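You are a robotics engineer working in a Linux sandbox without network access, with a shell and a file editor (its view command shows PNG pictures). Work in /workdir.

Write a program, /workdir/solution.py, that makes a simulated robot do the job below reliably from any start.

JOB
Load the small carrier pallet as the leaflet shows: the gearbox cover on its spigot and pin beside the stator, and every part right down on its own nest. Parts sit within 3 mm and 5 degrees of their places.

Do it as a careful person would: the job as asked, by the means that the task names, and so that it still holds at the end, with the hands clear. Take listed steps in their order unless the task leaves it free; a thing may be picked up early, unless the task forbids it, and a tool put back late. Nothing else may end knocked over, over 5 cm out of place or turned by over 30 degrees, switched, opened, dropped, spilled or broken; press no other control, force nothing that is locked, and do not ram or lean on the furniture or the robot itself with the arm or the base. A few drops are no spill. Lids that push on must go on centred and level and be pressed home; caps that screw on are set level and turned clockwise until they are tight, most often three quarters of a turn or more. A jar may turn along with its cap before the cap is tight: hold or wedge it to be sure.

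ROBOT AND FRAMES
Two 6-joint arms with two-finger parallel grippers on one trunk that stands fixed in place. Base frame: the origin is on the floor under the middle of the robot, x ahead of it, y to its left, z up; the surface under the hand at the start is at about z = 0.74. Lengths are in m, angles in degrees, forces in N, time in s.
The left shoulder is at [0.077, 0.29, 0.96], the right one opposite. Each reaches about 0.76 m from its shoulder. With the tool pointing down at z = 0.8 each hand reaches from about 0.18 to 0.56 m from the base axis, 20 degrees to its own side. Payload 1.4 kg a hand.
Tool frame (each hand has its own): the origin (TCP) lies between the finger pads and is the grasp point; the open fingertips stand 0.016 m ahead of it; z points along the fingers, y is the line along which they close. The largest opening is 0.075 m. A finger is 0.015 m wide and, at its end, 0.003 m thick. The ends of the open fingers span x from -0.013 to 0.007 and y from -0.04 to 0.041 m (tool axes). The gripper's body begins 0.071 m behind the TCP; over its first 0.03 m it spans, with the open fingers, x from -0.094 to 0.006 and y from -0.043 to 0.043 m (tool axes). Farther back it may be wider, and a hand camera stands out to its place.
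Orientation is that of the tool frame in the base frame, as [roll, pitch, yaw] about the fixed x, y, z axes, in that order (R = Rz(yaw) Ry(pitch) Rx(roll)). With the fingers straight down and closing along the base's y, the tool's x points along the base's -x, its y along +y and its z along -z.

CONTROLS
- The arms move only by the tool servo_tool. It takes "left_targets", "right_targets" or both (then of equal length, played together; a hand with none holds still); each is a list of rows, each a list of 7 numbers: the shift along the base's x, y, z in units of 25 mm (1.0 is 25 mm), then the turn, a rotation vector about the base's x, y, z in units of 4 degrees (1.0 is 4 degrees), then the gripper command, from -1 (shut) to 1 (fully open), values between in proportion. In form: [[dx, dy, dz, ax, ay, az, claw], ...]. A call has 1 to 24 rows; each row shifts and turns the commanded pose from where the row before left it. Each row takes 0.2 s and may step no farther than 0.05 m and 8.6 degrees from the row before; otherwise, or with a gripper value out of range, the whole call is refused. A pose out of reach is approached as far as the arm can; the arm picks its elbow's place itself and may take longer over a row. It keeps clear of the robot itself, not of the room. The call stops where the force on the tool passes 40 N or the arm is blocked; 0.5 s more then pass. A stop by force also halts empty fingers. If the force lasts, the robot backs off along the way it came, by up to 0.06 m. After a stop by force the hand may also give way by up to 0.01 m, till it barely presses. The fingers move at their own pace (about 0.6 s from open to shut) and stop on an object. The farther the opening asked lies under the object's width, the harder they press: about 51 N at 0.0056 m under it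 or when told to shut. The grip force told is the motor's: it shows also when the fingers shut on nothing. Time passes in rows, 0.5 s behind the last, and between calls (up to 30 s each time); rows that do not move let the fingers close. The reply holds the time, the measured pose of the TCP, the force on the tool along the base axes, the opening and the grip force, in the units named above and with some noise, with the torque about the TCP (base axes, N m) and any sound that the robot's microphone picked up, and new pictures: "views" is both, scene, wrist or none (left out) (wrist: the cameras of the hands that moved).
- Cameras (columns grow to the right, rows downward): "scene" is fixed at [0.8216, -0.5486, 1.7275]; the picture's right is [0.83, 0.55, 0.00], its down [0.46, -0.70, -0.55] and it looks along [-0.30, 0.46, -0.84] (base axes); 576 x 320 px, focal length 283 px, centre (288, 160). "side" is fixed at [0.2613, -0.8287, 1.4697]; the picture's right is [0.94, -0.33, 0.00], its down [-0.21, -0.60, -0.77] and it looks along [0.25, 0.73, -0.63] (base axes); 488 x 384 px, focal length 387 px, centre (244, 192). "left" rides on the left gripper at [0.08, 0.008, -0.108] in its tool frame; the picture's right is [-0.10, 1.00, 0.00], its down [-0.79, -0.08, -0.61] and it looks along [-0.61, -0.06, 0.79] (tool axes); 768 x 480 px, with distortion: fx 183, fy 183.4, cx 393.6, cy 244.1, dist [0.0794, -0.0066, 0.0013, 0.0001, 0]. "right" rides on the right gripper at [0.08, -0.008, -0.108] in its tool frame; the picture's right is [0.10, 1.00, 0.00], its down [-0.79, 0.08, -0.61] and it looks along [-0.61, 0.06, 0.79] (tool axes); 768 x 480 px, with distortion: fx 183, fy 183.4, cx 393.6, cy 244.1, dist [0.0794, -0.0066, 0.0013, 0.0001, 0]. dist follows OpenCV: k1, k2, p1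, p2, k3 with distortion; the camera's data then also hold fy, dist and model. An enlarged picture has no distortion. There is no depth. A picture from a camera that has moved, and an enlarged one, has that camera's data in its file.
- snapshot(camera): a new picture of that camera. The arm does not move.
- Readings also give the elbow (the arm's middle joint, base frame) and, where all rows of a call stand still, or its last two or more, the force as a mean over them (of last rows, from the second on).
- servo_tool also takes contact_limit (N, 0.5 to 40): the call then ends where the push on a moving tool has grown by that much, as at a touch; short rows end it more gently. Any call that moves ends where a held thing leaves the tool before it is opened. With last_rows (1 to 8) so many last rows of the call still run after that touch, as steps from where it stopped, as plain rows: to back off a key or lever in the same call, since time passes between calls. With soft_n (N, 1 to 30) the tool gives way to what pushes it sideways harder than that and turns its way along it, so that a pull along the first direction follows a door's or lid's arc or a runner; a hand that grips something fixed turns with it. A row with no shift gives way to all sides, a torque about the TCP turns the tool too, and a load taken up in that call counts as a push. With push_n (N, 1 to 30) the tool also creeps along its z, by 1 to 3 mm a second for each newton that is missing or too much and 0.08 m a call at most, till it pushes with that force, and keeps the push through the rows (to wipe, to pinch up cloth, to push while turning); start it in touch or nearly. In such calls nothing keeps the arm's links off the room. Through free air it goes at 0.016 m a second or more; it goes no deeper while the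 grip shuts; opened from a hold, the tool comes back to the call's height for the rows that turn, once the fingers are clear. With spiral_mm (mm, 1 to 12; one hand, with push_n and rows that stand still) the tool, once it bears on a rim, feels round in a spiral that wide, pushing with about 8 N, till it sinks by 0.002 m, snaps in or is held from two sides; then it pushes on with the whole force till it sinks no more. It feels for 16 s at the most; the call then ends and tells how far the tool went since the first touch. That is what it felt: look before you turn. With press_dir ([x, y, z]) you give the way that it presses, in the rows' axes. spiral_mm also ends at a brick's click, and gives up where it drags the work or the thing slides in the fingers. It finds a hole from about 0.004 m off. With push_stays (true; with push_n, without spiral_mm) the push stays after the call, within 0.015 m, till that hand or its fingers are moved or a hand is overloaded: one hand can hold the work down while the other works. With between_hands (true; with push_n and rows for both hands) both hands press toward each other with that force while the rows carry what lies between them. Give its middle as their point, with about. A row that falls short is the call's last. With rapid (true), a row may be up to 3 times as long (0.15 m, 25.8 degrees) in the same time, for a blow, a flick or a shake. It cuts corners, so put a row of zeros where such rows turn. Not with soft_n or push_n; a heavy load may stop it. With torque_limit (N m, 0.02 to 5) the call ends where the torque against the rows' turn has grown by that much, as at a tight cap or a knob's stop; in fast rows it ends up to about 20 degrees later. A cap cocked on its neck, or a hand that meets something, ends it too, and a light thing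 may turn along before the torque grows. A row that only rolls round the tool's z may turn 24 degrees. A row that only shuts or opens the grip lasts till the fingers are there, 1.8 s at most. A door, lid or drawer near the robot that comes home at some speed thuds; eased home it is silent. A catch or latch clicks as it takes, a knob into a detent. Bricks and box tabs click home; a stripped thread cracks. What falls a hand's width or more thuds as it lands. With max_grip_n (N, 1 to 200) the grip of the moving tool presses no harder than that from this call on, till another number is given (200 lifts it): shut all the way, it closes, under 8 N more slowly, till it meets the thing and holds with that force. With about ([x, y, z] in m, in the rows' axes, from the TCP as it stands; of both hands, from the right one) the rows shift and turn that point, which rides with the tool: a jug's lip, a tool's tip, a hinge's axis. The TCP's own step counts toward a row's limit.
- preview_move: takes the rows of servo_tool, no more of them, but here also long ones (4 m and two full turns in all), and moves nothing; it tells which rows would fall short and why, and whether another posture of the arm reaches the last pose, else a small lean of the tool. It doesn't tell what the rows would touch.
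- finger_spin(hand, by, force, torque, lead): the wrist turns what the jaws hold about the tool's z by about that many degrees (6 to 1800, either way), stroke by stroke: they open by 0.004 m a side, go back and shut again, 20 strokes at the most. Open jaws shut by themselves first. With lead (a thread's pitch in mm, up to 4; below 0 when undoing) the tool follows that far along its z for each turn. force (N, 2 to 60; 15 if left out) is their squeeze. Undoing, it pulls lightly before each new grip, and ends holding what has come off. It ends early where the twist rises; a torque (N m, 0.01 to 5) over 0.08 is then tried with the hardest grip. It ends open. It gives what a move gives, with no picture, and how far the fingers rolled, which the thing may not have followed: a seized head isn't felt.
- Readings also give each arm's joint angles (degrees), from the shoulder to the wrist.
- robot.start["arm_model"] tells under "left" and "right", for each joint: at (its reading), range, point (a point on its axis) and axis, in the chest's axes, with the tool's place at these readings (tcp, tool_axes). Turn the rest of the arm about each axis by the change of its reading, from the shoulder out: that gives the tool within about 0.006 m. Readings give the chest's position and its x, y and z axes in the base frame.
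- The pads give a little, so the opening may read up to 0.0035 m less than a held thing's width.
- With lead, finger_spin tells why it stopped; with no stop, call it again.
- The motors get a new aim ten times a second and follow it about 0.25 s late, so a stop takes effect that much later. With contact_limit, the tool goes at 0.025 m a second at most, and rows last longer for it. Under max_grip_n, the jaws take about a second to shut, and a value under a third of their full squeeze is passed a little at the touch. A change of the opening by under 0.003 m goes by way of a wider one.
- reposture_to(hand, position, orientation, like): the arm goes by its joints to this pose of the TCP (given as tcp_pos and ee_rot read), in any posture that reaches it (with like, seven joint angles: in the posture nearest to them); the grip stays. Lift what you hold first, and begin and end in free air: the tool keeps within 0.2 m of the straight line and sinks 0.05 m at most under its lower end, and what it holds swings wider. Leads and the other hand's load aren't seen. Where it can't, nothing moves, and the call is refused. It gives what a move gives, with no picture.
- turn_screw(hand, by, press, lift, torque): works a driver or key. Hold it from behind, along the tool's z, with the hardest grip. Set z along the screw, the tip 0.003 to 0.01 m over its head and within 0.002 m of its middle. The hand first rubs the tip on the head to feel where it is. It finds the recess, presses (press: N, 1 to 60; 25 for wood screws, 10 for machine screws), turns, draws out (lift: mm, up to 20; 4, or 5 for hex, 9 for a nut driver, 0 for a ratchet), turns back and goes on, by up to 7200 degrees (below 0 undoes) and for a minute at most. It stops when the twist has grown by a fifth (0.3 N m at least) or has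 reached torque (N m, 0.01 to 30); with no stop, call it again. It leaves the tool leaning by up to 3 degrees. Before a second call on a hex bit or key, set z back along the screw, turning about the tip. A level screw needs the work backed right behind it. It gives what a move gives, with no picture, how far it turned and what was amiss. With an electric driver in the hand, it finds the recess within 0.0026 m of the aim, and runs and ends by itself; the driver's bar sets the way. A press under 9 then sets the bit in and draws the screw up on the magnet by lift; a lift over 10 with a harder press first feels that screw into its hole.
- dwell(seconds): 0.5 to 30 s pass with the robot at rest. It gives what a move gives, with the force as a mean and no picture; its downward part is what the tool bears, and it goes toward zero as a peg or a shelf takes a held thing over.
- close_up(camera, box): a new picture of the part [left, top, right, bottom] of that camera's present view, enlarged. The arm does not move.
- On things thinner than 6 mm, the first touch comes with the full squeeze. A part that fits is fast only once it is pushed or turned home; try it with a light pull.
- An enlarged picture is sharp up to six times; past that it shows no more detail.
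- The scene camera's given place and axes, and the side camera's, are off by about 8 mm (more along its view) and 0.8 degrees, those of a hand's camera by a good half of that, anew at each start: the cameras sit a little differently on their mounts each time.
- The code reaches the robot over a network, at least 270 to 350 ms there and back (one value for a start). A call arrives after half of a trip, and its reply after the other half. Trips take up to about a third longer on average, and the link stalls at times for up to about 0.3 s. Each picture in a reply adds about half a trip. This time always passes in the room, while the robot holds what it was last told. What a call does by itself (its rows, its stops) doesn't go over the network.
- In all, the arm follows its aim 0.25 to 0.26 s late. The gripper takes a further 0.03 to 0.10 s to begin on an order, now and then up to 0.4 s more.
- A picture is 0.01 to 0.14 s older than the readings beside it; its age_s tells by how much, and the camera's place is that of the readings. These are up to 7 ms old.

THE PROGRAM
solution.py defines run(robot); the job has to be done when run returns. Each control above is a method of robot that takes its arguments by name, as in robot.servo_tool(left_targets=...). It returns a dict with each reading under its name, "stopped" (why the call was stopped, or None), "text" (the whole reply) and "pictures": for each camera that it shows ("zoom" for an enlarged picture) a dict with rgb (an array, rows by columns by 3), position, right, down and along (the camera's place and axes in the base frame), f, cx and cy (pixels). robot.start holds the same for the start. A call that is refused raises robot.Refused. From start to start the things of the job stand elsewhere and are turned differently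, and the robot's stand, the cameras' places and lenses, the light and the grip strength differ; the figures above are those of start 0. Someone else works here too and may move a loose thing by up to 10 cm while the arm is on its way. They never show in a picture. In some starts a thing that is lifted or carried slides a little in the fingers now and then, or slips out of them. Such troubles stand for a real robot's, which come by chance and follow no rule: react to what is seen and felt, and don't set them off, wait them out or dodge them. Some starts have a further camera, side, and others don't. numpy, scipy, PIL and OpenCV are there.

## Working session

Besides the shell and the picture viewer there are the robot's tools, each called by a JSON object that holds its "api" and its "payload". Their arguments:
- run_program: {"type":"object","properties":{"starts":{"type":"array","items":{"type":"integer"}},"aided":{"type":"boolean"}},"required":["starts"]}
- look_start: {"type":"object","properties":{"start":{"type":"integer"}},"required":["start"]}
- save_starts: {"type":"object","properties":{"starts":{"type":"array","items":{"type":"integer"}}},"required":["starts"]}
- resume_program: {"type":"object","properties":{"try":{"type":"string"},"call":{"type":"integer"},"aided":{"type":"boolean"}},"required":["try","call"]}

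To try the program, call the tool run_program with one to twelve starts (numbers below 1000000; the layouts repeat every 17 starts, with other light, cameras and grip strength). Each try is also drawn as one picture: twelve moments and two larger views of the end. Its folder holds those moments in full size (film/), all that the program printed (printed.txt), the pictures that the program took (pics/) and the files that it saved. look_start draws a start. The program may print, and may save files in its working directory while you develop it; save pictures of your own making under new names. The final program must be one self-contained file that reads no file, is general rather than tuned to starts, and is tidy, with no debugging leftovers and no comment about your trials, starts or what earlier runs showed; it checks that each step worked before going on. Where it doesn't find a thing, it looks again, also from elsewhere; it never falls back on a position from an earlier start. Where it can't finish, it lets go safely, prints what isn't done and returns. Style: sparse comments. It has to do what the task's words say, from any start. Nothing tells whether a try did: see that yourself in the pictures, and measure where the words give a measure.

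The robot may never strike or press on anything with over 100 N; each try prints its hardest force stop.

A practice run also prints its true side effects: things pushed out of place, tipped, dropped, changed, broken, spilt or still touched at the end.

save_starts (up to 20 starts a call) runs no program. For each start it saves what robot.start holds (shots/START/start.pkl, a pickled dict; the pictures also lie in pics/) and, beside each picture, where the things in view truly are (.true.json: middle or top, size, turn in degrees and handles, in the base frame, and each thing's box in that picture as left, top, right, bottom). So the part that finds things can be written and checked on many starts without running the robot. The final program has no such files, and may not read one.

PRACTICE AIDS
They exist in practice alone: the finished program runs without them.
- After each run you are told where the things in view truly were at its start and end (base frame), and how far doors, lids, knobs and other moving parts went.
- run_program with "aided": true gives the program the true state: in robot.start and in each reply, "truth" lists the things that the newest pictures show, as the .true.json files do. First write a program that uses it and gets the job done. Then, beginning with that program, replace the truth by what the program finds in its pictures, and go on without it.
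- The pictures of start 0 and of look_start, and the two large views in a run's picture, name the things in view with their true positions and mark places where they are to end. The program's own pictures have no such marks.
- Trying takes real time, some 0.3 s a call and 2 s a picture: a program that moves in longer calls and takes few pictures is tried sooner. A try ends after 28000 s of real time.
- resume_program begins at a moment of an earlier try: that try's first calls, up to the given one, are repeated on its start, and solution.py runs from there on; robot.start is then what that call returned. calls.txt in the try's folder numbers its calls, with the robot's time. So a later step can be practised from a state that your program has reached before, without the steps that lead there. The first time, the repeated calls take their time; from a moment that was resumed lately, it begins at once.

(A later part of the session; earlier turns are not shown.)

View /workdir/t/a.png

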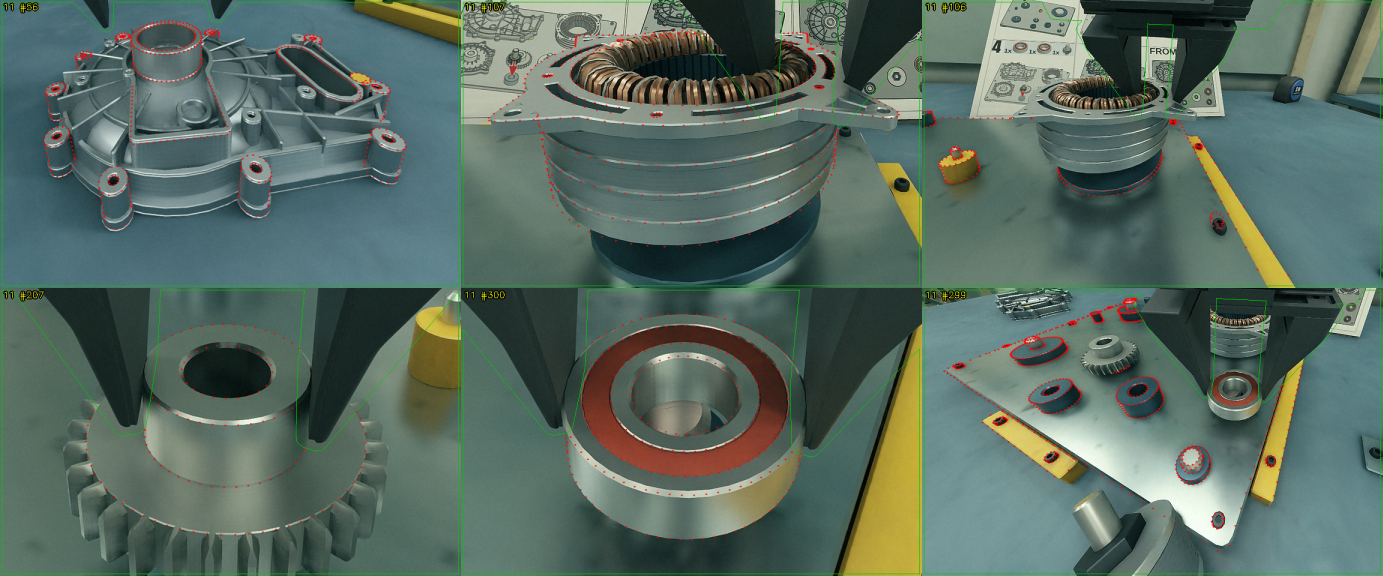

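```bash
cd /workdir && ls && wc -l src/*.py t/*.py && cat src/a_geom.py src/b_shape.py
```

```text
pics
runs
shots
solution.py
src
start0
t
   152 src/a_geom.py
    92 src/b_shape.py
   159 src/c_models.py
   178 src/d_view.py
   180 src/e_arm.py
    74 src/f_find.py
    79 src/g_plan.py
   260 src/h_job.py
     6 t/an1.py
    26 t/an10.py
    19 t/an2.py
     9 t/an3.py
     6 t/an4.py
    28 t/an5.py
    15 t/an6.py
    10 t/an7.py
    14 t/an8.py
    10 t/an9.py
    12 t/cal1.py
    27 t/cal2.py
    17 t/det.py
    32 t/e1.py
    16 t/e1b.py
    16 t/e1c.py
    26 t/e2.py
    13 t/e3.py
     8 t/ed.py
    53 t/fing.py
    36 t/kin0.py
     9 t/lay.py
   100 t/lib.py
    12 t/mont.py
    33 t/pal.py
    12 t/pal2.py
    25 t/pal3.py
    74 t/parts.py
    42 t/rec.py
     3 t/v1.py
    10 t/v2.py
     4 t/v3.py
    13 t/v4.py
    13 t/x.py
  1923 total
from collections import namedtuple

import cv2
import numpy as np
from scipy.spatial.transform import Rotation

MM = 0.001
DEG = np.pi / 180
TABLE = 0.74
UP = np.array([0.0, 0.0, 1.0])


# ---------------------------------------------------------------- geometry

def rot(vector):
    return cv2.Rodrigues(np.asarray(vector, float))[0]


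def rotvec(R):
    return Rotation.from_matrix(R).as_rotvec()


def rx(a):
    return rot([a, 0, 0])


def ry(a):
    return rot([0, a, 0])


def rz(a):
    return rot([0, 0, a])


def pose(R=np.eye(3), p=(0, 0, 0)):
    T = np.eye(4)
    T[:3, :3], T[:3, 3] = R, p
    return T


def inv(T):
    return pose(T[:3, :3].T, -T[:3, :3].T @ T[:3, 3])


def apply(T, points):
    return np.asarray(points) @ T[:3, :3].T + T[:3, 3]


def shifted(T, shift):
    return pose(T[:3, :3], T[:3, 3] + shift)


def nudged(T, step):
    return pose(rot(step[3:6]) @ T[:3, :3], T[:3, 3] + step[:3])


def difference(A, B):
    """The step (shift, turn) that takes pose B to pose A."""
    return np.r_[A[:3, 3] - B[:3, 3], rotvec(A[:3, :3] @ B[:3, :3].T)]


def norm(v):
    return np.linalg.norm(v, axis=-1)


def unit(v):
    return v / (norm(v)[..., None] + 1e-12)


def wrap(a, period=2 * np.pi):
    return (a + period / 2) % period - period / 2


def heading(a):
    return np.array([np.cos(a), np.sin(a), 0])


def bearing_of(v):
    return np.arctan2(v[1], v[0])


def yaw_of(T):
    return np.arctan2(T[1, 0] - T[0, 1], T[0, 0] + T[1, 1])


def tilt_of(T):
    return np.arccos(np.clip(T[2, 2], -1, 1))


# -------------------------------------------------------------- kinematics

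SHOULDER_OUT, UPPER_ARM, FOREARM, ELBOW_BEND = 0.02, 0.264, np.hypot(0.245, 0.06), np.arctan2(0.06, 0.245)
WRIST, FLANGE_TO_TCP = 0.074, np.array([0.044, 0, 0.1663])
Q_MIN = np.array([-148, -88, 14, -88, -88, -118]) * DEG
Q_MAX = np.array([148, 118, 175, 88, 88, 118]) * DEG


def shoulder(side):
    return np.array([0.06, 0.3 if side == "left" else -0.3, 0.96])


def frames(side, q):
    """The six joint frames and the tool frame."""
    steps = [(rz(q[0]), shoulder(side)), (ry(q[1]), [SHOULDER_OUT, 0, 0]), (ry(q[2]), [0, 0, UPPER_ARM]),
             (ry(q[3]), [-0.06, 0, 0.245]), (rx(q[4]), [0, 0, WRIST]), (rz(q[5]), [0, 0, 0]),
             (np.eye(3), FLANGE_TO_TCP)]
    chain = [np.eye(4)]
    for step in steps:
        chain.append(chain[-1] @ pose(*step))
    return chain[1:]


def forward(side, q):
    return frames(side, q)[-1]


def jacobian(side, q, point=(0, 0, 0)):
    chain = frames(side, q)
    axes = np.array([F[:3, k] for F, k in zip(chain, (2, 1, 1, 1, 0, 2))])
    levers = apply(chain[-1], point) - np.array([F[:3, 3] for F in chain[:6]])
    return np.vstack([np.cross(axes, levers).T, axes.T])


def weight_torques(side, q):
    """The torques that the links' weights put on the joints."""
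    chain = frames(side, q)[:6]
    masses = np.array([0, 1.3, 1.0, 0.45, 0.37, 0.7])
    middles = np.array([apply(F, c) for F, c in zip(chain, np.c_[[0, 0, -0.05, 0, 0, 0], np.zeros(6), [0, 0.13, 0.12, 0.05, 0.03, 0.08]])])
    moments = np.array([masses[j:] @ (middles[j:] - chain[j][:3, 3]) for j in range(6)])
    axes = np.array([F[:3, k] for F, k in zip(chain, (2, 1, 1, 1, 0, 2))])
    return 9.81 * (moments[:, 0] * axes[:, 1] - moments[:, 1] * axes[:, 0])


def inverse(side, T):
    """Joint angles of one or many tool poses; out of reach, the elbow comes out under its limit."""
    x, y, z = np.moveaxis(T[..., :3, 3] - T[..., :3, :3] @ FLANGE_TO_TCP - shoulder(side), -1, 0)
    q0 = np.arctan2(y, x)
    c, s = np.cos(q0)[..., None], np.sin(q0)[..., None]
    ahead, across = c * T[..., 0, :] + s * T[..., 1, :], c * T[..., 1, :] - s * T[..., 0, :]
    pitch = np.arctan2(ahead[..., 2], T[..., 2, 2]) % (2 * np.pi)
    q4, q5 = -np.arcsin(np.clip(across[..., 2], -1, 1)), np.arctan2(across[..., 0], across[..., 1])
    out, up = np.hypot(x, y) - SHOULDER_OUT - WRIST * np.sin(pitch), z - WRIST * np.cos(pitch)
    c = (out ** 2 + up ** 2 - UPPER_ARM ** 2 - FOREARM ** 2) / (2 * UPPER_ARM * FOREARM)
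    bend = np.arccos(np.clip(c, -1, 1))
    q1 = np.arctan2(out, up) - np.arctan2(FOREARM * np.sin(bend), UPPER_ARM + FOREARM * np.cos(bend))
    q2 = bend + ELBOW_BEND
    return np.stack([q0, q1, q2 - np.maximum(c - 1, 0), pitch - q1 - q2, q4, q5], -1)


def tool_axes(yaw, tilt=0.0):
    """Fingers closing level, pointing down but for a tilt toward the yaw's heading."""
    return rz(yaw) @ ry(np.pi - tilt)


# ------------------------------------------------------------------ shapes

class Shape:
    """The edges of a thing and the solids that hide them; built in mm, kept in m."""

    def __init__(self, spacing=2.5):
        self.spacing = spacing
        self.points, self.tangents = np.zeros((0, 3)), np.zeros((0, 3))
        self.sides, self.drums, self.boxes = np.zeros((0, 4)), np.zeros((0, 6)), np.zeros((0, 6))

    def _edge(self, points, tangents):
        self.points = np.vstack([self.points, points * MM])
        self.tangents = np.vstack([self.tangents, tangents])
        return self

    def ring(self, r, z, at=(0, 0), arc=(0, 360)):
        share = (arc[1] - arc[0]) / 360
        n = int(np.ceil(share * np.clip(2 * np.pi * r / self.spacing, 10, 72)))
        a = (arc[0] + (np.arange(n) + 0.5) / n * share * 360) * DEG
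        c, s = np.cos(a), np.sin(a)
        return self._edge(np.c_[at[0] + r * c, at[1] + r * s, 0 * a + z], np.c_[-s, c, 0 * a])

    def path(self, corners, sparse=1):
        corners = np.array(corners, float)
        for a, b in zip(corners, corners[1:]):
            n = max(int(norm(b - a) / self.spacing / sparse), 1)
            self._edge(a + np.outer((np.arange(n) + 0.5) / n, b - a), np.tile(unit(b - a), (n, 1)))
        return self

    def solid(self, r, z0, z1, at=(0, 0), bore=0):
        self.drums = np.vstack([self.drums, np.array([*at, z0, z1, r, bore]) * MM])
        return self

    def wall(self, r, z0, z1, at=(0, 0)):
        n = max(int((z1 - z0) / self.spacing), 1)
        for z in z0 + (np.arange(n) + 0.5) / n * (z1 - z0):
            self.sides = np.vstack([self.sides, np.array([[*at, z, r], [*at, z, -r]]) * MM])
        return self

    def drum(self, r, z0, z1, at=(0, 0), bore=0, chamfer=0):
        self.solid(r, z0, z1 - chamfer, at, bore).wall(r, z0, z1 - chamfer, at).ring(r, z0, at).ring(r, z1 - chamfer, at)
        if chamfer:
            self.solid(r - chamfer, z0, z1, at).ring(r - chamfer, z1, at)
        return self.ring(bore, z1, at) if bore else self

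    def block(self, x0, x1, y0, y1, z0, z1):
        self.boxes = np.vstack([self.boxes, np.array([x0, y0, z0, x1, y1, z1]) * MM])
        return self.path([(x0, y0, z1), (x1, y0, z1), (x1, y1, z1), (x0, y1, z1), (x0, y0, z1)], sparse=3)

    def hides(self, points, eye, skin=-0.3 * MM):
        """Which points lie behind the solids, seen from the eye (all in the shape's frame)."""
        ray = (eye - points + 1e-9)[:, None, :]
        hidden = np.zeros(len(points), bool)
        if len(self.drums):
            D = self.drums
            za, zb = [(z - points[:, 2:]) / ray[..., 2] for z in (D[:, 2] - skin, D[:, 3] + skin)]
            t0, t1 = np.maximum(np.minimum(za, zb), 0), np.minimum(np.maximum(za, zb), 1)
            off, run = points[:, None, :2] - D[:, :2], ray[..., :2]
            a, b, c = (run * run).sum(-1), (off * run).sum(-1), (off * off).sum(-1)
            near, first, last = [a * t * t + 2 * b * t + c for t in (np.clip(-b / a, t0, t1), t0, t1)]
            in_bore = (D[:, 5] > 0) & (np.maximum(first, last) < (D[:, 5] - skin) ** 2)
            hidden |= ((t1 > t0) & (near < (D[:, 4] + skin) ** 2) & ~in_bore).any(1)
        if len(self.boxes):
            ta, tb = [(c - points[:, None]) / ray for c in (self.boxes[:, :3] - skin, self.boxes[:, 3:] + skin)]
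            hidden |= (np.maximum(np.minimum(ta, tb).max(-1), 0) < np.minimum(np.maximum(ta, tb).min(-1), 1)).any(1)
        return hidden

    def distance(self, points):
        """How far points lie outside the solids."""
        P, D, B = points[:, None], self.drums, self.boxes
        out = np.hypot(P[..., 0] - D[:, 0], P[..., 1] - D[:, 1]) - D[:, 4]
        over = np.maximum(P[..., 2] - D[:, 3], D[:, 2] - P[..., 2])
        gaps = [norm(np.maximum(g, 0)) + np.minimum(g.max(-1), 0)
                for g in (np.stack([out, over], -1), np.maximum(B[:, :3] - P, P - B[:, 3:]))]
        return np.hstack(gaps).min(1)

    def skin(self):
        """Points on the outside of the drums."""
        points = np.array([[x, y, z] + r * heading(a) for x, y, z0, z1, r, _ in self.drums for z in (z0, z1)
                           for a in np.linspace(0, 2 * np.pi, int(np.clip(r / 0.002, 3, 18)), endpoint=False)])
        return points[self.distance(points + UP * 1e-4) > -5e-5]

    def edges(self, eye):
        """All edge points and their tangents, with the drums' silhouettes as seen from the eye."""
        r, to_eye = self.sides[:, 3:], eye[:2] - self.sides[:, :2]
        lean = np.minimum(abs(r) / norm(to_eye)[:, None], 1)
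        way = unit(to_eye)
        rim = self.sides[:, :2] + abs(r) * lean * way + r * np.sqrt(1 - lean ** 2) * way[:, ::-1] * [-1, 1]
        return (np.vstack([self.points, np.c_[rim, self.sides[:, 2]]]),
                np.vstack([self.tangents, np.tile(UP, (len(rim), 1))]))
```

```bash
cd /workdir && cat src/c_models.py src/d_view.py
```

```text
# ------------------------------------------------------------------ models

PLATE = 20
# Nests in mm: place, pad radius, pad top, spigot radius (a cup's bore), spigot top, chamfer.
NESTS = {"cover": ((68.7, 105.05), 23.8, 35.2, 9.55, 50.7, 3), "stator": ((68.7, -104.9), 47.8, 24.4, 28.4, 35.8, 3),
         "rotor": ((-83, -69.95), 17.9, 39, 8.1, 0, 0), "gear": ((-51, 8.1), 15.9, 27.2, 7.43, 43.7, 2),
         "shield": ((-75, 118.1), 25.8, 31.2, 6.9, 43.75, 2), "wide bearing": ((-49.1, -147.9), 14.9, 27.3, 9.96, 38.75, 2),
         "narrow bearing": ((-113, -147.95), 11.9, 27.4, 7.46, 36.7, 2), "pinion": ((-114.9, 8.1), 15.9, 35, 6.1, 0, 0),
         "pin": ((44.05, 7), 8.7, 35.3, 2.15, 44.8, 2)}
RAILS = [(-109.8, 109.8, 191, 206.7), (-109.8, 109.8, -206.7, -191), (145.7, 159.5, -60.4, 60.4), (-159.5, -145.7, -60.4, 60.4)]


def pallet_shape():
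    s = Shape(3).block(-144.7, 144.7, -188.6, 188.6, 0, PLATE)
    for at, pad, seat, radius, top, chamfer in NESTS.values():
        s.drum(pad, PLATE, seat, at, bore=0 if top else radius)
        if top:
            s.drum(radius, seat, top, at, chamfer=chamfer)
    for at in (125.35, 125.66), (26.1, 147.8):
        s.drum(6.8, PLATE, 35.1, at)
    for rail in RAILS:
        s.block(*rail, 0, 13.8)
    for a in -1, 1:
        for b in -1, 0, 1:
            s.drum(3.56, PLATE, 23.6, (b * 133.4, a * 178.2))
        for b in -1, 1:
            s.drum(3.56, 13.8, 17.3, (b * 84.5, a * 198.7)).drum(3.56, 13.8, 17.3, (a * 152, b * 40))
    return s


def lugged_rim(s, radius, z, lugs, tip, half):
    """A round rim with pointed lugs, which are listed counter-clockwise."""
    angles = np.unwrap([np.arctan2(y, x) for x, y in lugs + lugs[:1]]) / DEG
    for lug, a, b in zip(np.array(lugs), angles, angles[1:]):
        ends = []
        for way in -1, 1:
            foot = radius * heading((a + way * half) * DEG)[:2]
            turn = bearing_of(foot - lug) - way * np.arccos(tip / norm(foot - lug))
            s.path([(*foot, z), (*(lug + tip * heading(turn)[:2]), z)])
            ends.append(a + wrap(turn - a * DEG) / DEG)
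        s.ring(tip, z, lug, ends).ring(radius, z, arc=(a + half, b - half))


def cover_shape():
    s = Shape().solid(59, 0, 18).solid(40, 0, 25).solid(28, 0, 18, (-22, -75)).solid(24, 0, 18, (0, -82))
    s.solid(24, 0, 18, (-34, -45)).drum(19.9, 29.2, 45, bore=16.4).ring(4.2, 24.6, (-25.1, -97.7))
    for at in [(65.3, -7), (51.6, -40.5), (29.4, -109.1), (-25, -107.7), (-55.1, -85.2), (-61.2, -26.9), (-59.8, 26.8),
               (-36.5, 54.6), (-2.1, 65.6), (33, 56.8), (58.1, 30.7)]:
        s.drum(5.4, 0.5, 18, at, bore=1.8)
    s.ring(10.1, 21.6, (5.7, -81), (-85, 95)).ring(10.1, 21.6, (-27.4, -83), (95, 275))
    for y in -10.1, 10.1:
        s.path([(5.7, y - 81, 21.6), (-27.4, y - 83, 21.6)])
    return s.path([(-20, 19.7, 29.3), (-55.5, 19.7, 29.3), (-55.5, -18.8, 29.3), (-20, -18.8, 29.3)])


def stator_shape():
    s = Shape().solid(53.5, 0, 40, bore=29).solid(56, 37, 41, bore=29).wall(54.5, 0, 37).ring(44, 41)
    lugs = [(54.5, -43.3), (32.4, 59.6), (-51.6, 38.2), (-46.7, -58.7)]
    lugged_rim(s, 56, 41, lugs, 3.3, 14.5)
    for lug in lugs:
        s.solid(3, 37, 41, lug)
    for z in 2.8, 10.6, 19.6, 28.6:
        s.ring(54.5, z)
    for a in np.arange(6) * 60 - 3.5:
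        s.ring(1.2, 41, 50.3 * heading(a * DEG)[:2]).ring(48.1, 41, arc=(a + 11, a + 49)).ring(51.2, 41, arc=(a + 11, a + 49))
    return s


def shield_shape():
    s = Shape().solid(51, 0, 15.2).drum(15.1, 13.7, 32, bore=7.4).ring(42.8, 15.5)
    lugs = [(59.1, -15.7), (28, 48.8), (-35.3, 49.8), (-55.7, 7.6), (-34.9, -50), (32.6, -45.8)]
    lugged_rim(s, 51.5, 15.7, lugs, 3.7, 10.7)
    lugged_rim(s, 51.2, 1.9, lugs, 3.7, 10.7)
    for lug in np.array(lugs):
        s.ring(3.6, 16.1, lug).solid(3.7, 0, 15.2, lug).solid(7, 0, 15.2, lug * (1 - 6 / norm(lug)))
    return s


def rotor_shape():
    return Shape(2).drum(8, 0, 23.1).drum(27, 23.1, 56.3).solid(11.5, 56.3, 64.5).drum(6, 64.5, 84, chamfer=1)


def gear_shape():
    return Shape(2).solid(29, 0, 11).ring(24.5, 13).drum(14.3, 13, 26, bore=7.6)


def pinion_shape():
    return Shape(1.5).drum(5.9, 0, 15).solid(15, 16, 31).solid(11.2, 15, 34).ring(11.2, 34).drum(6.8, 34, 60, chamfer=1)


def bearing_shape(radius, height, *rings):
    s = Shape(2).drum(radius, 0.7, height)
    for r in rings:
        s.ring(r, height)
    return s


FINGER = np.array([[8.2, 21.3, -50], [8, 6.4, -13.6], [7.7, 1.75, 14], [6.5, 1.5, 15.7], [5.8, -0.1, 16.1], [-8, -0.2, 15],
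                   [-48.1, 1.8, -32]])


def fingers_shape(width):
    s = Shape(2)
    for side in -1, 1:
        s.path((FINGER + [0, width / 2 / MM, 0]) * [1, side, 1])
    return s


def rack_shape():
    return Shape(1).block(-18, 18, -57, 57, 0, 20).block(-15, 15, -69, 69, 0, 4).ring(7.5, 20, (0, -38)).ring(7.5, 20, (0, 38))


def leaflet_shape():
    s = Shape(50)
    for step in range(8):
        s.block(step * 20 - 12, 193, -215, 215, 0, 15 + step * 37)
    return s


class Thing:
    """Something on the table; T is its pose where known."""

    def __init__(self, name, shape, period=0):
        self.name, self.shape, self.period, self.T = name, shape, period * DEG, None
        self.height = shape.points[:, 2].max()
        self.core = shape.drums[:, 4].max() if len(shape.drums) else shape.boxes[0, 3]

    def stances(self, lying=False):
        """How it may rest on the table, about the origin."""
        if lying:
            flat = pose(ry(np.pi / 2), [-self.height / 2, 0, self.core])
            return [pose(rz(a)) @ flat for a in np.arange(0, 360, 10) * DEG]
        return [pose(rz(a)) for a in np.arange(0, self.period or DEG, 5 * DEG)]


class Part(Thing):
    """Grips are (distance from the axis, the fingers' lowest height, width); all lengths are given in mm."""

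    def __init__(self, name, shape, grips, weight, period=0, stem=0, red=0, middle=(0, 0)):
        super().__init__(name, shape, period)
        at, _, seat, _, top, _ = NESTS[name]
        self.grips, self.weight, self.stem, self.red = np.array(grips) * MM, weight, stem * MM, red * MM
        self.nest = pose(p=np.array([*at, seat - stem]) * MM)
        self.entry = (stem or top - seat) * MM
        self.middle = np.r_[np.array(middle) * MM, self.height / 2]


def kit():
    """The parts in the leaflet's order."""
    return [Part("cover", cover_shape(), [(0, 31, 40)], 2.5, period=360, middle=(-3, -20)),
            Part("stator", stator_shape(), [(41.5, 20, 30), (-41.5, 20, 30)], 4, period=360, red=36),
            Part("rotor", rotor_shape(), [(0, 32, 54), (0, 67, 12)], 2.5, stem=19),
            Part("gear", gear_shape(), [(0, 15, 28.6)], 1),
            Part("shield", shield_shape(), [(0, 20, 30.2)], 1.2, period=360),
            Part("wide bearing", bearing_shape(23.5, 14, 19.6, 14.2, 10.3), [(0, 3, 47)], 1, red=17),
            Part("narrow bearing", bearing_shape(17.5, 11, 14.6, 10.7, 7.7), [(0, 2.5, 35)], 0.5, red=12.6),
            Part("pinion", pinion_shape(), [(0, 39, 13.6), (0, 18, 30)], 0.8, stem=15)]


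# ---------------------------------------------------------------- pictures

def camera_pose(picture):
    U, _, V = np.linalg.svd(np.c_[picture["right"], picture["down"], picture["along"]])
    return pose(U @ V, picture["position"])


def pixels(picture, T, points):
    """Where points show in a camera's whole, perhaps distorted picture."""
    P = apply(inv(T), points)
    xy = P[..., :2] / np.maximum(P[..., 2:], 0.01)
    k1, k2 = picture.get("dist", (0, 0))[:2]
    r2 = np.minimum((xy * xy).sum(-1, keepdims=True), 6)
    return xy * (1 + k1 * r2 + k2 * r2 * r2) * picture["f"] + [picture["cx"], picture["cy"]]


def spread(shift, turn):
    """A pose covariance from standard deviations in mm and degrees."""
    return np.diag(np.r_[np.broadcast_to(shift, 3) * MM, np.broadcast_to(turn, 3) * DEG] ** 2)


def carried(cov, lever):
    """A pose covariance, told about a point that lies `lever` from its own."""
    A = np.eye(6)
    A[:3, 3:] = np.cross(np.eye(3), lever).T
    return A @ cov @ A.T


def lookup(image, uv):
    uv = np.asarray(uv, np.float32)
    flat = uv.reshape(-1, 2)
    padded = np.zeros((len(flat) // 1024 + 1) * 2048, np.float32)
    padded[:flat.size] = flat.ravel()
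    values = cv2.remap(image, padded.reshape(-1, 1024, 2), None, cv2.INTER_LINEAR)
    return values.reshape((-1,) + image.shape[2:])[:len(flat)].reshape(uv.shape[:-1] + image.shape[2:])


class Fit:
    """A pose found in a picture; `match` is the share of the `count` visible edge points that lie on edges."""

    def __init__(self, T, cov, match=0.0, count=0):
        self.T, self.cov, self.match, self.count = T, cov, match, count


class View:
    """A picture without distortion, its camera pose and its edges."""

    def __init__(self, picture, T=None):
        self.T = camera_pose(picture) if T is None else T
        self.f, self.centre = picture["f"], np.array([picture["cx"], picture["cy"]]) - 0.5
        self.rgb = np.asarray(picture["rgb"], np.float32)
        self.size = np.array(self.rgb.shape[1::-1])
        self.free = np.zeros(self.rgb.shape[:2], np.float32)
        self.free[3:-3, 3:-3] = 1
        self.others = []
        r, g, b = cv2.split(np.log(self.rgb + 25))
        self.tone = cv2.merge([cv2.GaussianBlur(c, None, s) for c, s in
                               (((r + g + b) / 3, 0.8), (1.3 * (r - b), 1.2), (1.3 * (2 * g - r - b), 1.2))])
        self.gx, self.gy = [cv2.Sobel(self.tone, -1, k, 1 - k) / 8 for k in (1, 0)]
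        power = (self.gx ** 2 + self.gy ** 2).sum(-1)
        self.faint = max(2.2 * np.sqrt(np.percentile(power[::3, ::3], 35)), 0.012)
        self.grain = cv2.merge([(self.gx ** 2 - self.gy ** 2).sum(-1), 2 * (self.gx * self.gy).sum(-1)])
        self.grain /= (cv2.dilate(power, np.ones((3, 3))) + 2 * self.faint ** 2)[..., None]
        self.busy = cv2.morphologyEx((power > (2 * self.faint) ** 2).astype(np.float32), cv2.MORPH_CLOSE, np.ones((7, 7)))
        self.cast = np.median((r - g)[::4, ::4])
        self.blurred = {}

    def project(self, points):
        P = (points - self.T[:3, 3]) @ self.T[:3, :3]
        return P[..., :2] / np.maximum(P[..., 2:], 1e-3) * self.f + self.centre

    def scale(self, point):
        """Pixels per metre at a point."""
        return self.f / max((point - self.T[:3, 3]) @ self.T[:3, 2], 0.03)

    def cover(self, corners, margin):
        """Leaves the hull of these corners out of all fits."""
        pairs = np.array([a + (b - a) * t for a in corners for b in corners for t in (0, 0.25, 0.5)])
        pairs = pairs[(pairs - self.T[:3, 3]) @ self.T[:3, 2] > 0.02]
        hull = cv2.convexHull(self.project(pairs).round().astype(np.int32))
        cv2.fillConvexPoly(self.free, hull, 0)
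        cv2.polylines(self.free, [hull], True, 0, int(2 * margin * self.scale(corners.mean(0))) + 3)

    def outline(self, shape, T, cut=True):
        """A shape's visible edge points, with their pixels and their normals in the picture."""
        eye = apply(inv(T), self.T[:3, 3])
        points, tangents = shape.edges(eye)
        keep = ~shape.hides(points, eye)
        points, tangents = apply(T, points), tangents @ T[:3, :3].T
        uv = self.project(points)
        if cut:
            keep &= lookup(self.free, uv) > 0.5
            for other, at in self.others:
                if other is not shape:
                    back = inv(at)
                    keep[keep] = ~other.hides(apply(back, points[keep]), apply(back, self.T[:3, 3]))
        along = unit(self.project(points + tangents * 1e-4) - uv)
        self.kept = keep
        return points[keep], uv[keep], along[keep, ::-1] * [1, -1]

    def grain_at(self, uv, normals, blur):
        """How well edges of these normals agree with the picture at these pixels."""
        level = max(int(round(2 * np.log2(max(blur, 0.1)))), 0)
        if level not in self.blurred:
            sigma = 2 ** (level / 2)
            self.blurred[level] = cv2.GaussianBlur(self.grain * self.free[..., None], None, sigma) * np.hypot(sigma, 1)
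        c, s = np.moveaxis(lookup(self.blurred[level], uv), -1, 0)
        nx, ny = normals[..., 0], normals[..., 1]
        return np.minimum(c * (nx * nx - ny * ny) + s * 2 * nx * ny, 0.8)

    def motion(self, points, origin):
        """The pixels' derivatives by a pose step about the origin: points x 2 x 6."""
        R = self.T[:3, :3]
        P = (points - self.T[:3, 3]) @ R
        by_shift = (R.T[:2] - (P[:, :2] / P[:, 2:])[..., None] * R.T[2]) * (self.f / P[:, 2, None, None])
        return np.concatenate([by_shift, np.cross((points - origin)[:, None], by_shift)], -1)

    def peaks(self, uv, normals, reach):
        """The strongest edges across each edge point: their offsets in pixels and their weights."""
        s = np.arange(-reach - 1, reach + 2)
        at = uv[:, None] + s[:, None] * normals[:, None]
        gx, gy = lookup(self.gx, at), lookup(self.gy, at)
        across = ((gx * normals[:, :1, None] + gy * normals[:, 1:, None]) ** 2).sum(-1)
        aligned = across / ((gx * gx + gy * gy).sum(-1) + 1e-9)
        g = np.sqrt(across)
        a, b, c = g[:, :-2], g[:, 1:-1], g[:, 2:]
        weight = ((b > a) & (b >= c)) * b ** 3 / (b ** 3 + (1.3 * self.faint) ** 3) * aligned[:, 1:-1] ** 3
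        weight *= lookup(self.free, at)[:, 1:-1]
        offset = s[1:-1] + np.clip(0.5 * (c - a) / np.maximum(2 * b - a - c, 1e-9), -0.5, 0.5)
        best = np.argsort(-weight * b, 1)[:, :5]
        return np.take_along_axis(offset, best, 1), np.take_along_axis(weight, best, 1)

    def refine(self, shape, T, cov, start=None, reach=8):
        """Pulls a shape onto the picture's edges; T and cov are what is known beforehand."""
        fit, known = Fit(T if start is None else start, cov), np.linalg.inv(cov)
        while True:
            points, uv, normals = self.outline(shape, fit.T)
            if len(points) < 12:
                return Fit(T, cov)
            J = np.einsum("ni,nij->nj", normals, self.motion(points, fit.T[:3, 3]))
            offset, weight = self.peaks(uv, normals, int(reach) + 1)
            pull, step = known @ difference(T, fit.T), np.zeros(6)
            for sigma in np.geomspace(reach / 2, max(reach / 5, 0.7), 6):
                like = weight * np.exp(-0.5 * ((offset - (J @ step)[:, None]) / sigma) ** 2)
                share = like / (like.sum(1, keepdims=True) + 0.3) / (1.5 * sigma) ** 2
                H = (J.T * share.sum(1)) @ J + known
                step = np.linalg.solve(H, J.T @ (share * offset).sum(1) + pull)
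            miss = offset - (J @ step)[:, None]
            match = (weight * np.exp(-0.5 * (miss / 1.2) ** 2)).max(1).mean()
            fit = Fit(nudged(fit.T, step), np.linalg.inv(H), match, len(points))
            if reach <= 2.5:
                return fit
            reach = max(reach * 0.6, 2.5)

    def search(self, shape, T, cov, tries=3):
        """Finds a shape anywhere within what cov allows, by sliding it over the picture first."""
        points, uv, normals = self.outline(shape, T)
        if len(points) < 12:
            return Fit(T, cov)
        thin = slice(None, None, len(points) // 300 + 1)
        M = self.motion(points[thin], T[:3, 3])
        _, sizes, ways = np.linalg.svd(M.reshape(-1, 6) @ np.linalg.cholesky(cov) / np.sqrt(len(M)), full_matrices=False)
        pitch = np.clip(np.sqrt(sizes[0] * sizes[1]) / 7, 1.5, 4)
        pitch = max(pitch, (sizes[:3].prod() / 30) ** (1 / 3))
        counts = (2.8 * sizes[:3] / pitch / [1, 1, 1.5]).astype(int)
        grid = np.stack(np.meshgrid(*[np.linspace(-2.8, 2.8, 2 * n + 1) * (n > 0) for n in counts]), -1).reshape(-1, 3)
        grid = grid[norm(grid) < 3.3]
        steps = grid @ ways[:3] @ np.linalg.cholesky(cov).T
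        moved = uv[thin] + np.einsum("nij,kj->kni", M, steps, optimize=True)
        score = self.grain_at(moved, normals[thin], pitch * 0.7).mean(1) - 0.002 * norm(grid) ** 2
        fits, top = [], score.max()
        while len(fits) < tries and score.max() >= top - 0.35 * abs(top):
            k = score.argmax()
            fits.append(self.refine(shape, T, cov, nudged(T, steps[k]), max(2 * pitch, min(2 * sizes[3], 12), 5)))
            score[norm((grid - grid[k]) * sizes[:3]) < 3 * pitch] = -9
        return max(fits, key=lambda fit: fit.match)
```

```bash
cd /workdir && cat src/e_arm.py src/f_find.py
```

```text
# --------------------------------------------------------------------- arms

WIDEST = 75 * MM
STIFFNESS = np.array([80, 80, 80, 10, 10, 10.0])
DRAG = np.array([0.3, 1.4, 1.1, 1.3, 1.1, 0.85]) * DEG
BODY = np.array([[x, y, z] for x in (-94, 6) for y in (-50, 50) for z in (-71, -101)]) * MM


class Hitch(Exception):
    """A step did not go as planned."""


class Arm:
    """One arm, with a running estimate of how its true pose differs from its readings."""

    def __init__(self, robot, side):
        self.robot, self.side = robot, side
        self.lens = robot.start["pictures"][side]
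        self.read(robot.start)
        self.aim, self.opening, self.load = self.q, WIDEST, (0.0, np.zeros(3))
        self.given_mount = inv(forward(side, self.q)) @ camera_pose(self.lens)
        # Joint offsets, flex per torque, the shoulder's pose, the camera's mount.
        self.x = np.r_[np.zeros(6), np.array([0.15, -0.3, 0.7, 1.1]) * DEG, np.zeros(12)]
        self.P = np.diag(np.r_[np.array([2, 3, 3, 3, 2, 2, 0.2, 0.3, 0.8, 0.8]) * DEG, np.array([15, 15, 6]) * MM,
                               np.array([0.7, 1, 1.5]) * DEG, np.full(3, 4 * MM), np.full(3, 0.4 * DEG)] ** 2)
        self.kicks = np.tile(np.array([1.0, 2.6, 1.5, 1.6, 1.7, 1.5]) * DEG, (2, 1))

    def read(self, reply):
        R = Rotation.from_euler("xyz", reply[self.side + "_ee_rot"], degrees=True).as_matrix()
        j, sign = np.radians(reply[self.side + "_joint angles"]), -1 if self.side == "left" else 1
        q = np.array([sign * j[0], j[1], j[3], j[4], sign * (j[5] - np.pi / 2), sign * j[6]])
        weights = np.repeat([5.0, 1.0], 3)
        J = jacobian(self.side, q) * weights[:, None]
        miss = weights * difference(pose(R, reply[self.side + "_tcp_pos"]), forward(self.side, q))
        self.q = q + np.linalg.solve(J.T @ J + np.eye(6), J.T @ miss)
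        self.width = reply[self.side + "_width"]

    # The model of the true pose.

    def torques(self, q):
        weight, middle = self.load
        return -weight * jacobian(self.side, q, middle)[2] if weight else np.zeros(6)

    def bends(self, q, x):
        return x[:6] + np.r_[0, x[6:10], 0] * (weight_torques(self.side, q) + self.torques(q))

    def base(self, x):
        return nudged(pose(p=shoulder(self.side)), x[10:16]) @ pose(p=-shoulder(self.side))

    def tool(self, q=None, x=None):
        q, x = self.q if q is None else q, self.x if x is None else x
        return self.base(x) @ forward(self.side, q + self.bends(q, x))

    def mount(self, x=None):
        return nudged(self.given_mount, (self.x if x is None else x)[16:])

    def camera(self, q=None, x=None):
        return self.tool(q, x) @ self.mount(x)

    def solve(self, T):
        true = inverse(self.side, inv(self.base(self.x)) @ T)
        return true - self.bends(true - self.bends(true, self.x), self.x)

    def posture(self, T):
        return np.clip(self.solve(T), Q_MIN + 2 * DEG, Q_MAX - 2 * DEG)

    def learn(self, view, shape, T, cov, camera=None, least=0.35):
        """Finds a shape whose pose is T within cov, and corrects the model by where it shows."""
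        camera = camera or (lambda x: self.camera(view.q, x))

        def slopes(x):
            now = camera(x)
            return np.array([difference(now @ inv(camera(x + e)) @ T, T) for e in np.eye(len(x)) * 1e-5]).T / 1e-5

        view.T = camera(self.x)
        J = slopes(self.x)
        cov = cov + carried(spread(0.4, 0.1), T[:3, 3] - view.T[:3, 3])
        fit = view.search(shape, T, J @ self.P @ J.T + cov)
        if fit.match < least:
            return fit
        fit = view.refine(shape, fit.T, spread(30, 20), reach=2.5)
        seen, x = inv(view.T) @ fit.T, self.x
        for _ in range(3):
            J = slopes(x)
            gain = self.P @ J.T @ np.linalg.inv(J @ self.P @ J.T + cov + 4 * fit.cov)
            x = self.x + gain @ (difference(camera(x) @ seen, T) + J @ (x - self.x))
        self.x, self.P = x, self.P - gain @ J @ self.P
        self.P = (self.P + self.P.T) / 2
        view.T = camera(x)
        return Fit(view.T @ seen, fit.cov, fit.match, fit.count)

    def learn_fingers(self):
        self.grip(WIDEST)
        shape = fingers_shape(self.width)
        view = self.look(apply(self.tool(), shape.points[shape.points[:, 2] > -0.03]), 0.012, masked=False)
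        return self.learn(view, shape, np.eye(4), spread(0.3, 0.2), self.mount)

    def look(self, points=None, margin=0.01, masked=True):
        """An enlarged picture from the hand's camera, of these points or else of all before the fingers."""
        centre = np.array([self.lens["cx"], self.lens["cy"]])
        low, high = centre + [-225, -230], centre + [225, 55]
        if points is not None:
            around = np.asarray(points)[:, None] + np.vstack([np.eye(3), -np.eye(3)]) * margin
            uv = pixels(self.lens, self.camera(), around.reshape(-1, 3))
            low = np.clip(uv.min(0), centre + [-300, -240], centre + [170, 60])
            high = np.clip(uv.max(0), np.maximum(low + [70, 45], centre + [-170, -170]), centre + [300, 130])
        picture = self.robot.close_up(camera=self.side, box=[int(v) for v in (*low, *high)])["pictures"]["zoom"]
        miss = difference(camera_pose(picture) @ inv(self.given_mount), forward(self.side, self.q))
        J = jacobian(self.side, self.q)
        self.q = self.q + np.linalg.solve(J.T @ J + 1e-4 * np.eye(6), J.T @ miss)
        view = View(picture, self.camera())
        view.q, view.picture = self.q, picture
        if masked:
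            finger = np.vstack([FINGER, [[-8, 3.5, 15], [-75, 0, -62], [-75, 22, -62], [8, 24, -66], [8, 0, -66]]]) * MM
            for corners in BODY, *[(finger + [0, self.width / 2, 0]) * [1, side, 1] for side in (-1, 1)]:
                view.cover(apply(self.tool(), corners), 1.2 * MM)
        return view

    # Moving.

    def play(self, aims, **options):
        """Sends joint aims as rows; tells whether they all ran."""
        claw = min(2 * self.opening / WIDEST - 1, 1)
        for first in range(0, len(aims), 24):
            batch = np.clip(aims[first:first + 24], Q_MIN, Q_MAX)
            poses = [forward(self.side, q) for q in [self.aim, *batch]]
            rows = [[*(difference(b, a) / np.repeat([0.025, 4 * DEG], 3)), claw] for a, b in zip(poses, poses[1:])]
            reply = self.robot.servo_tool(**{self.side + "_targets": np.array(rows).tolist()}, **options)
            self.aim = batch[-1]
            self.read(reply)
            if reply["stopped"] or "out of reach" in reply["text"]:
                print("STOP", reply["text"].split("clock")[0][:200], self.q / DEG)  # DEV
                self.aim = self.q
                return False
        return True

    def glide(self, corners, pace=0.02, **options):
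        """Moves through joint postures, aiming past them by what friction and the load take."""
        path = [self.q]
        for q in corners:
            step = difference(forward(self.side, q), forward(self.side, path[-1]))
            n = int(max(norm(step[:3]), 0.25 * norm(step[3:]), 0.3 * abs(q - path[-1]).max()) / pace) + 1
            path += list(np.linspace(path[-1], q, n + 1)[1:])
        path = np.array(path[:-1] + [0.3 * path[-2] + 0.7 * path[-1], path[-1]])
        way = np.diff(path, axis=0)
        lead = DRAG * np.clip(way / (0.05 * abs(way).max(1, keepdims=True) + 1e-9), -1, [1, 0.4, 0.6, 1, 1, 1])
        return self.play([q + d - self.torques(q) / STIFFNESS for q, d in zip(path[1:], lead)], rapid=True, **options)

    def slide(self, T, pace=0.008):
        """Moves the tool in a straight line."""
        start = self.tool()
        step = difference(T, start)
        shares = np.linspace(0, 1, int(norm(step[:3]) / 0.025) + 2)[1:]
        return self.glide([self.posture(nudged(start, step * share)) for share in shares], pace)

    def settle(self, T, point=(0, 0, 0), within=(0.7, 0.7, 1.5, 1, 1, 1), tries=12):
        """Taps the joints until a point of the tool is within so many mm and degrees of where T has it."""
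        scale = np.array(within) * np.repeat([MM, DEG], 3)
        ease = np.array([0.2, 0.4, 0.25, 0.6, 0.6, 0.8]) * DEG * 4
        for n in range(tries + 1):
            miss = difference(T @ pose(p=point), self.tool() @ pose(p=point)) / scale
            if abs(miss).max() < 1 or n == tries:
                if n > 7: print("  settle", n, miss * within)  # DEV
                return abs(miss).max()
            J = jacobian(self.side, self.q, point) / scale[:, None]
            step = np.linalg.solve(J.T @ J + np.diag(ease ** -2), J.T @ miss)
            step *= norm((J * step).T) > 0.35
            before, sign, which = self.q, np.sign(step), ((step > 0) * 1, range(6))
            rest = before + step - self.torques(before) / STIFFNESS
            self.play([rest + sign * (self.kicks[which] + np.minimum(1.5 * abs(step), 1.5 * DEG)), rest], rapid=True)
            short = abs(step) - (self.q - before) * sign
            self.kicks[which] += abs(sign) * np.clip(short / (abs(step) + 0.1 * DEG), -1.5, 1) * 0.45 * DEG
            self.kicks = np.clip(self.kicks, 0, 5 * DEG)

    def grip(self, opening):
        if opening != self.opening:
            self.opening = opening
            self.play([self.aim] * 3)


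# ------------------------------------------------------------------ finding

def grid(x0, x1, y0, y1, pitch):
    x, y = np.meshgrid(np.arange(x0, x1, pitch), np.arange(y0, y1, pitch))
    return np.stack([x, y, 0 * x], -1)


def levelled(T, z=TABLE):
    return pose(rz(yaw_of(T)), [*T[:2, 3], z])


def rails_pose(pictures):
    """Roughly where the pallet's yellow rails are, from pairs of a picture and its camera's pose."""
    pitch = 0.005
    plane = grid(-0.3, 1.2, -1.1, 1.1, pitch) + UP * (TABLE + 0.012)
    yellow = np.zeros(plane.shape[:2], np.float32)
    for picture, T in pictures:
        r, g, b = cv2.split(np.log(np.asarray(picture["rgb"], np.float32) + 10))
        mask = (np.minimum(r, g) - b > 0.5) & (abs(r - g - 0.15) < 0.3) & (r > 4.4)
        yellow += lookup(mask.astype(np.float32), pixels(picture, T, plane))
    yellow = np.sqrt(cv2.GaussianBlur(yellow, None, 2))
    best = (-1, None)
    for yaw in np.arange(-90, 90, 3) * DEG:
        x, y, _ = np.moveaxis(grid(-0.27, 0.271, -0.27, 0.271, pitch) @ rz(yaw) / MM, -1, 0)
        rails = sum((x > a) & (x < b) & (y > c) & (y < d) for a, b, c, d in RAILS).astype(np.float32)
        rails = cv2.GaussianBlur(rails, None, 2) - cv2.GaussianBlur(rails, None, 8)
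        score = cv2.filter2D(yellow, -1, rails / abs(rails).sum())
        if score.max() > best[0]:
            best = (score.max(), levelled(pose(rz(yaw), plane.reshape(-1, 3)[score.argmax()])))
    return best[1]


def looks_right(view, thing, T):
    """Whether the colours fit: seals and windings are red, and a shaft's end is not."""
    def redness(radius, z):
        ring = np.array([radius * heading(a) + z * UP for a in np.arange(0, 360, 15) * DEG])
        uv = view.project(apply(T, ring))
        r, g, _ = np.log(lookup(view.rgb, uv)[lookup(view.free, uv) > 0.5] + 10).T
        return np.percentile(r - g, 65) - view.cast if len(r) else np.nan

    red = getattr(thing, "red", 0)
    if red:
        return not redness(red, thing.height) < 0.3
    return not redness(0.75 * thing.core, 0.6 * thing.height) > 0.5


def detect(view, thing, places, stances):
    """The best fit of a thing in one of these stances at one of these places."""
    middles = places + UP * (stances[0][2, 3] or thing.height * 0.6)
    busy = cv2.blur(view.busy, (9, 9)) * view.free
    around = [0.7 * thing.core * heading(a) for a in np.arange(0, 360, 45) * DEG]
    keep = np.mean([lookup(busy, view.project(middles + off)) for off in around], 0) > (0.55 if thing.core > 0.04 else 0.2)
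    for shape, T in view.others:
        keep[keep] = ~shape.hides(apply(inv(T), middles[keep]), apply(inv(T), view.T[:3, 3]))
    places, found = places[keep], []
    cells = np.floor(places[:, 0] / 0.08) * 1000 + np.floor(places[:, 1] / 0.08)
    for cell in np.unique(cells):
        here = places[cells == cell]
        centre = here.mean(0)
        for stance in stances:
            points, _, normals = view.outline(thing.shape, shifted(stance, centre), cut=False)
            thin = slice(None, None, len(points) // 140 + 1)
            uv = view.project(points[thin] + (here - centre)[:, None])
            score = view.grain_at(uv, normals[thin], view.scale(centre) * (2 if len(stances) > 1 else 1.2) * MM).mean(1)
            found.append((score.max(), shifted(stance, here[score.argmax()])))
    best = Fit(None, None)
    for _, T in sorted(found, key=lambda pair: -pair[0])[:6]:
        fit = view.refine(thing.shape, T, spread((6, 6, 3), (1, 1, 4) if T[2, 2] > 0.5 else 4), reach=4)
        whole = len(view.outline(thing.shape, fit.T, cut=False)[0])
        fit.match *= min(fit.count / whole / 0.6, 1) * looks_right(view, thing, fit.T)
        best = max(best, fit, key=lambda f: f.match)
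    return best
```

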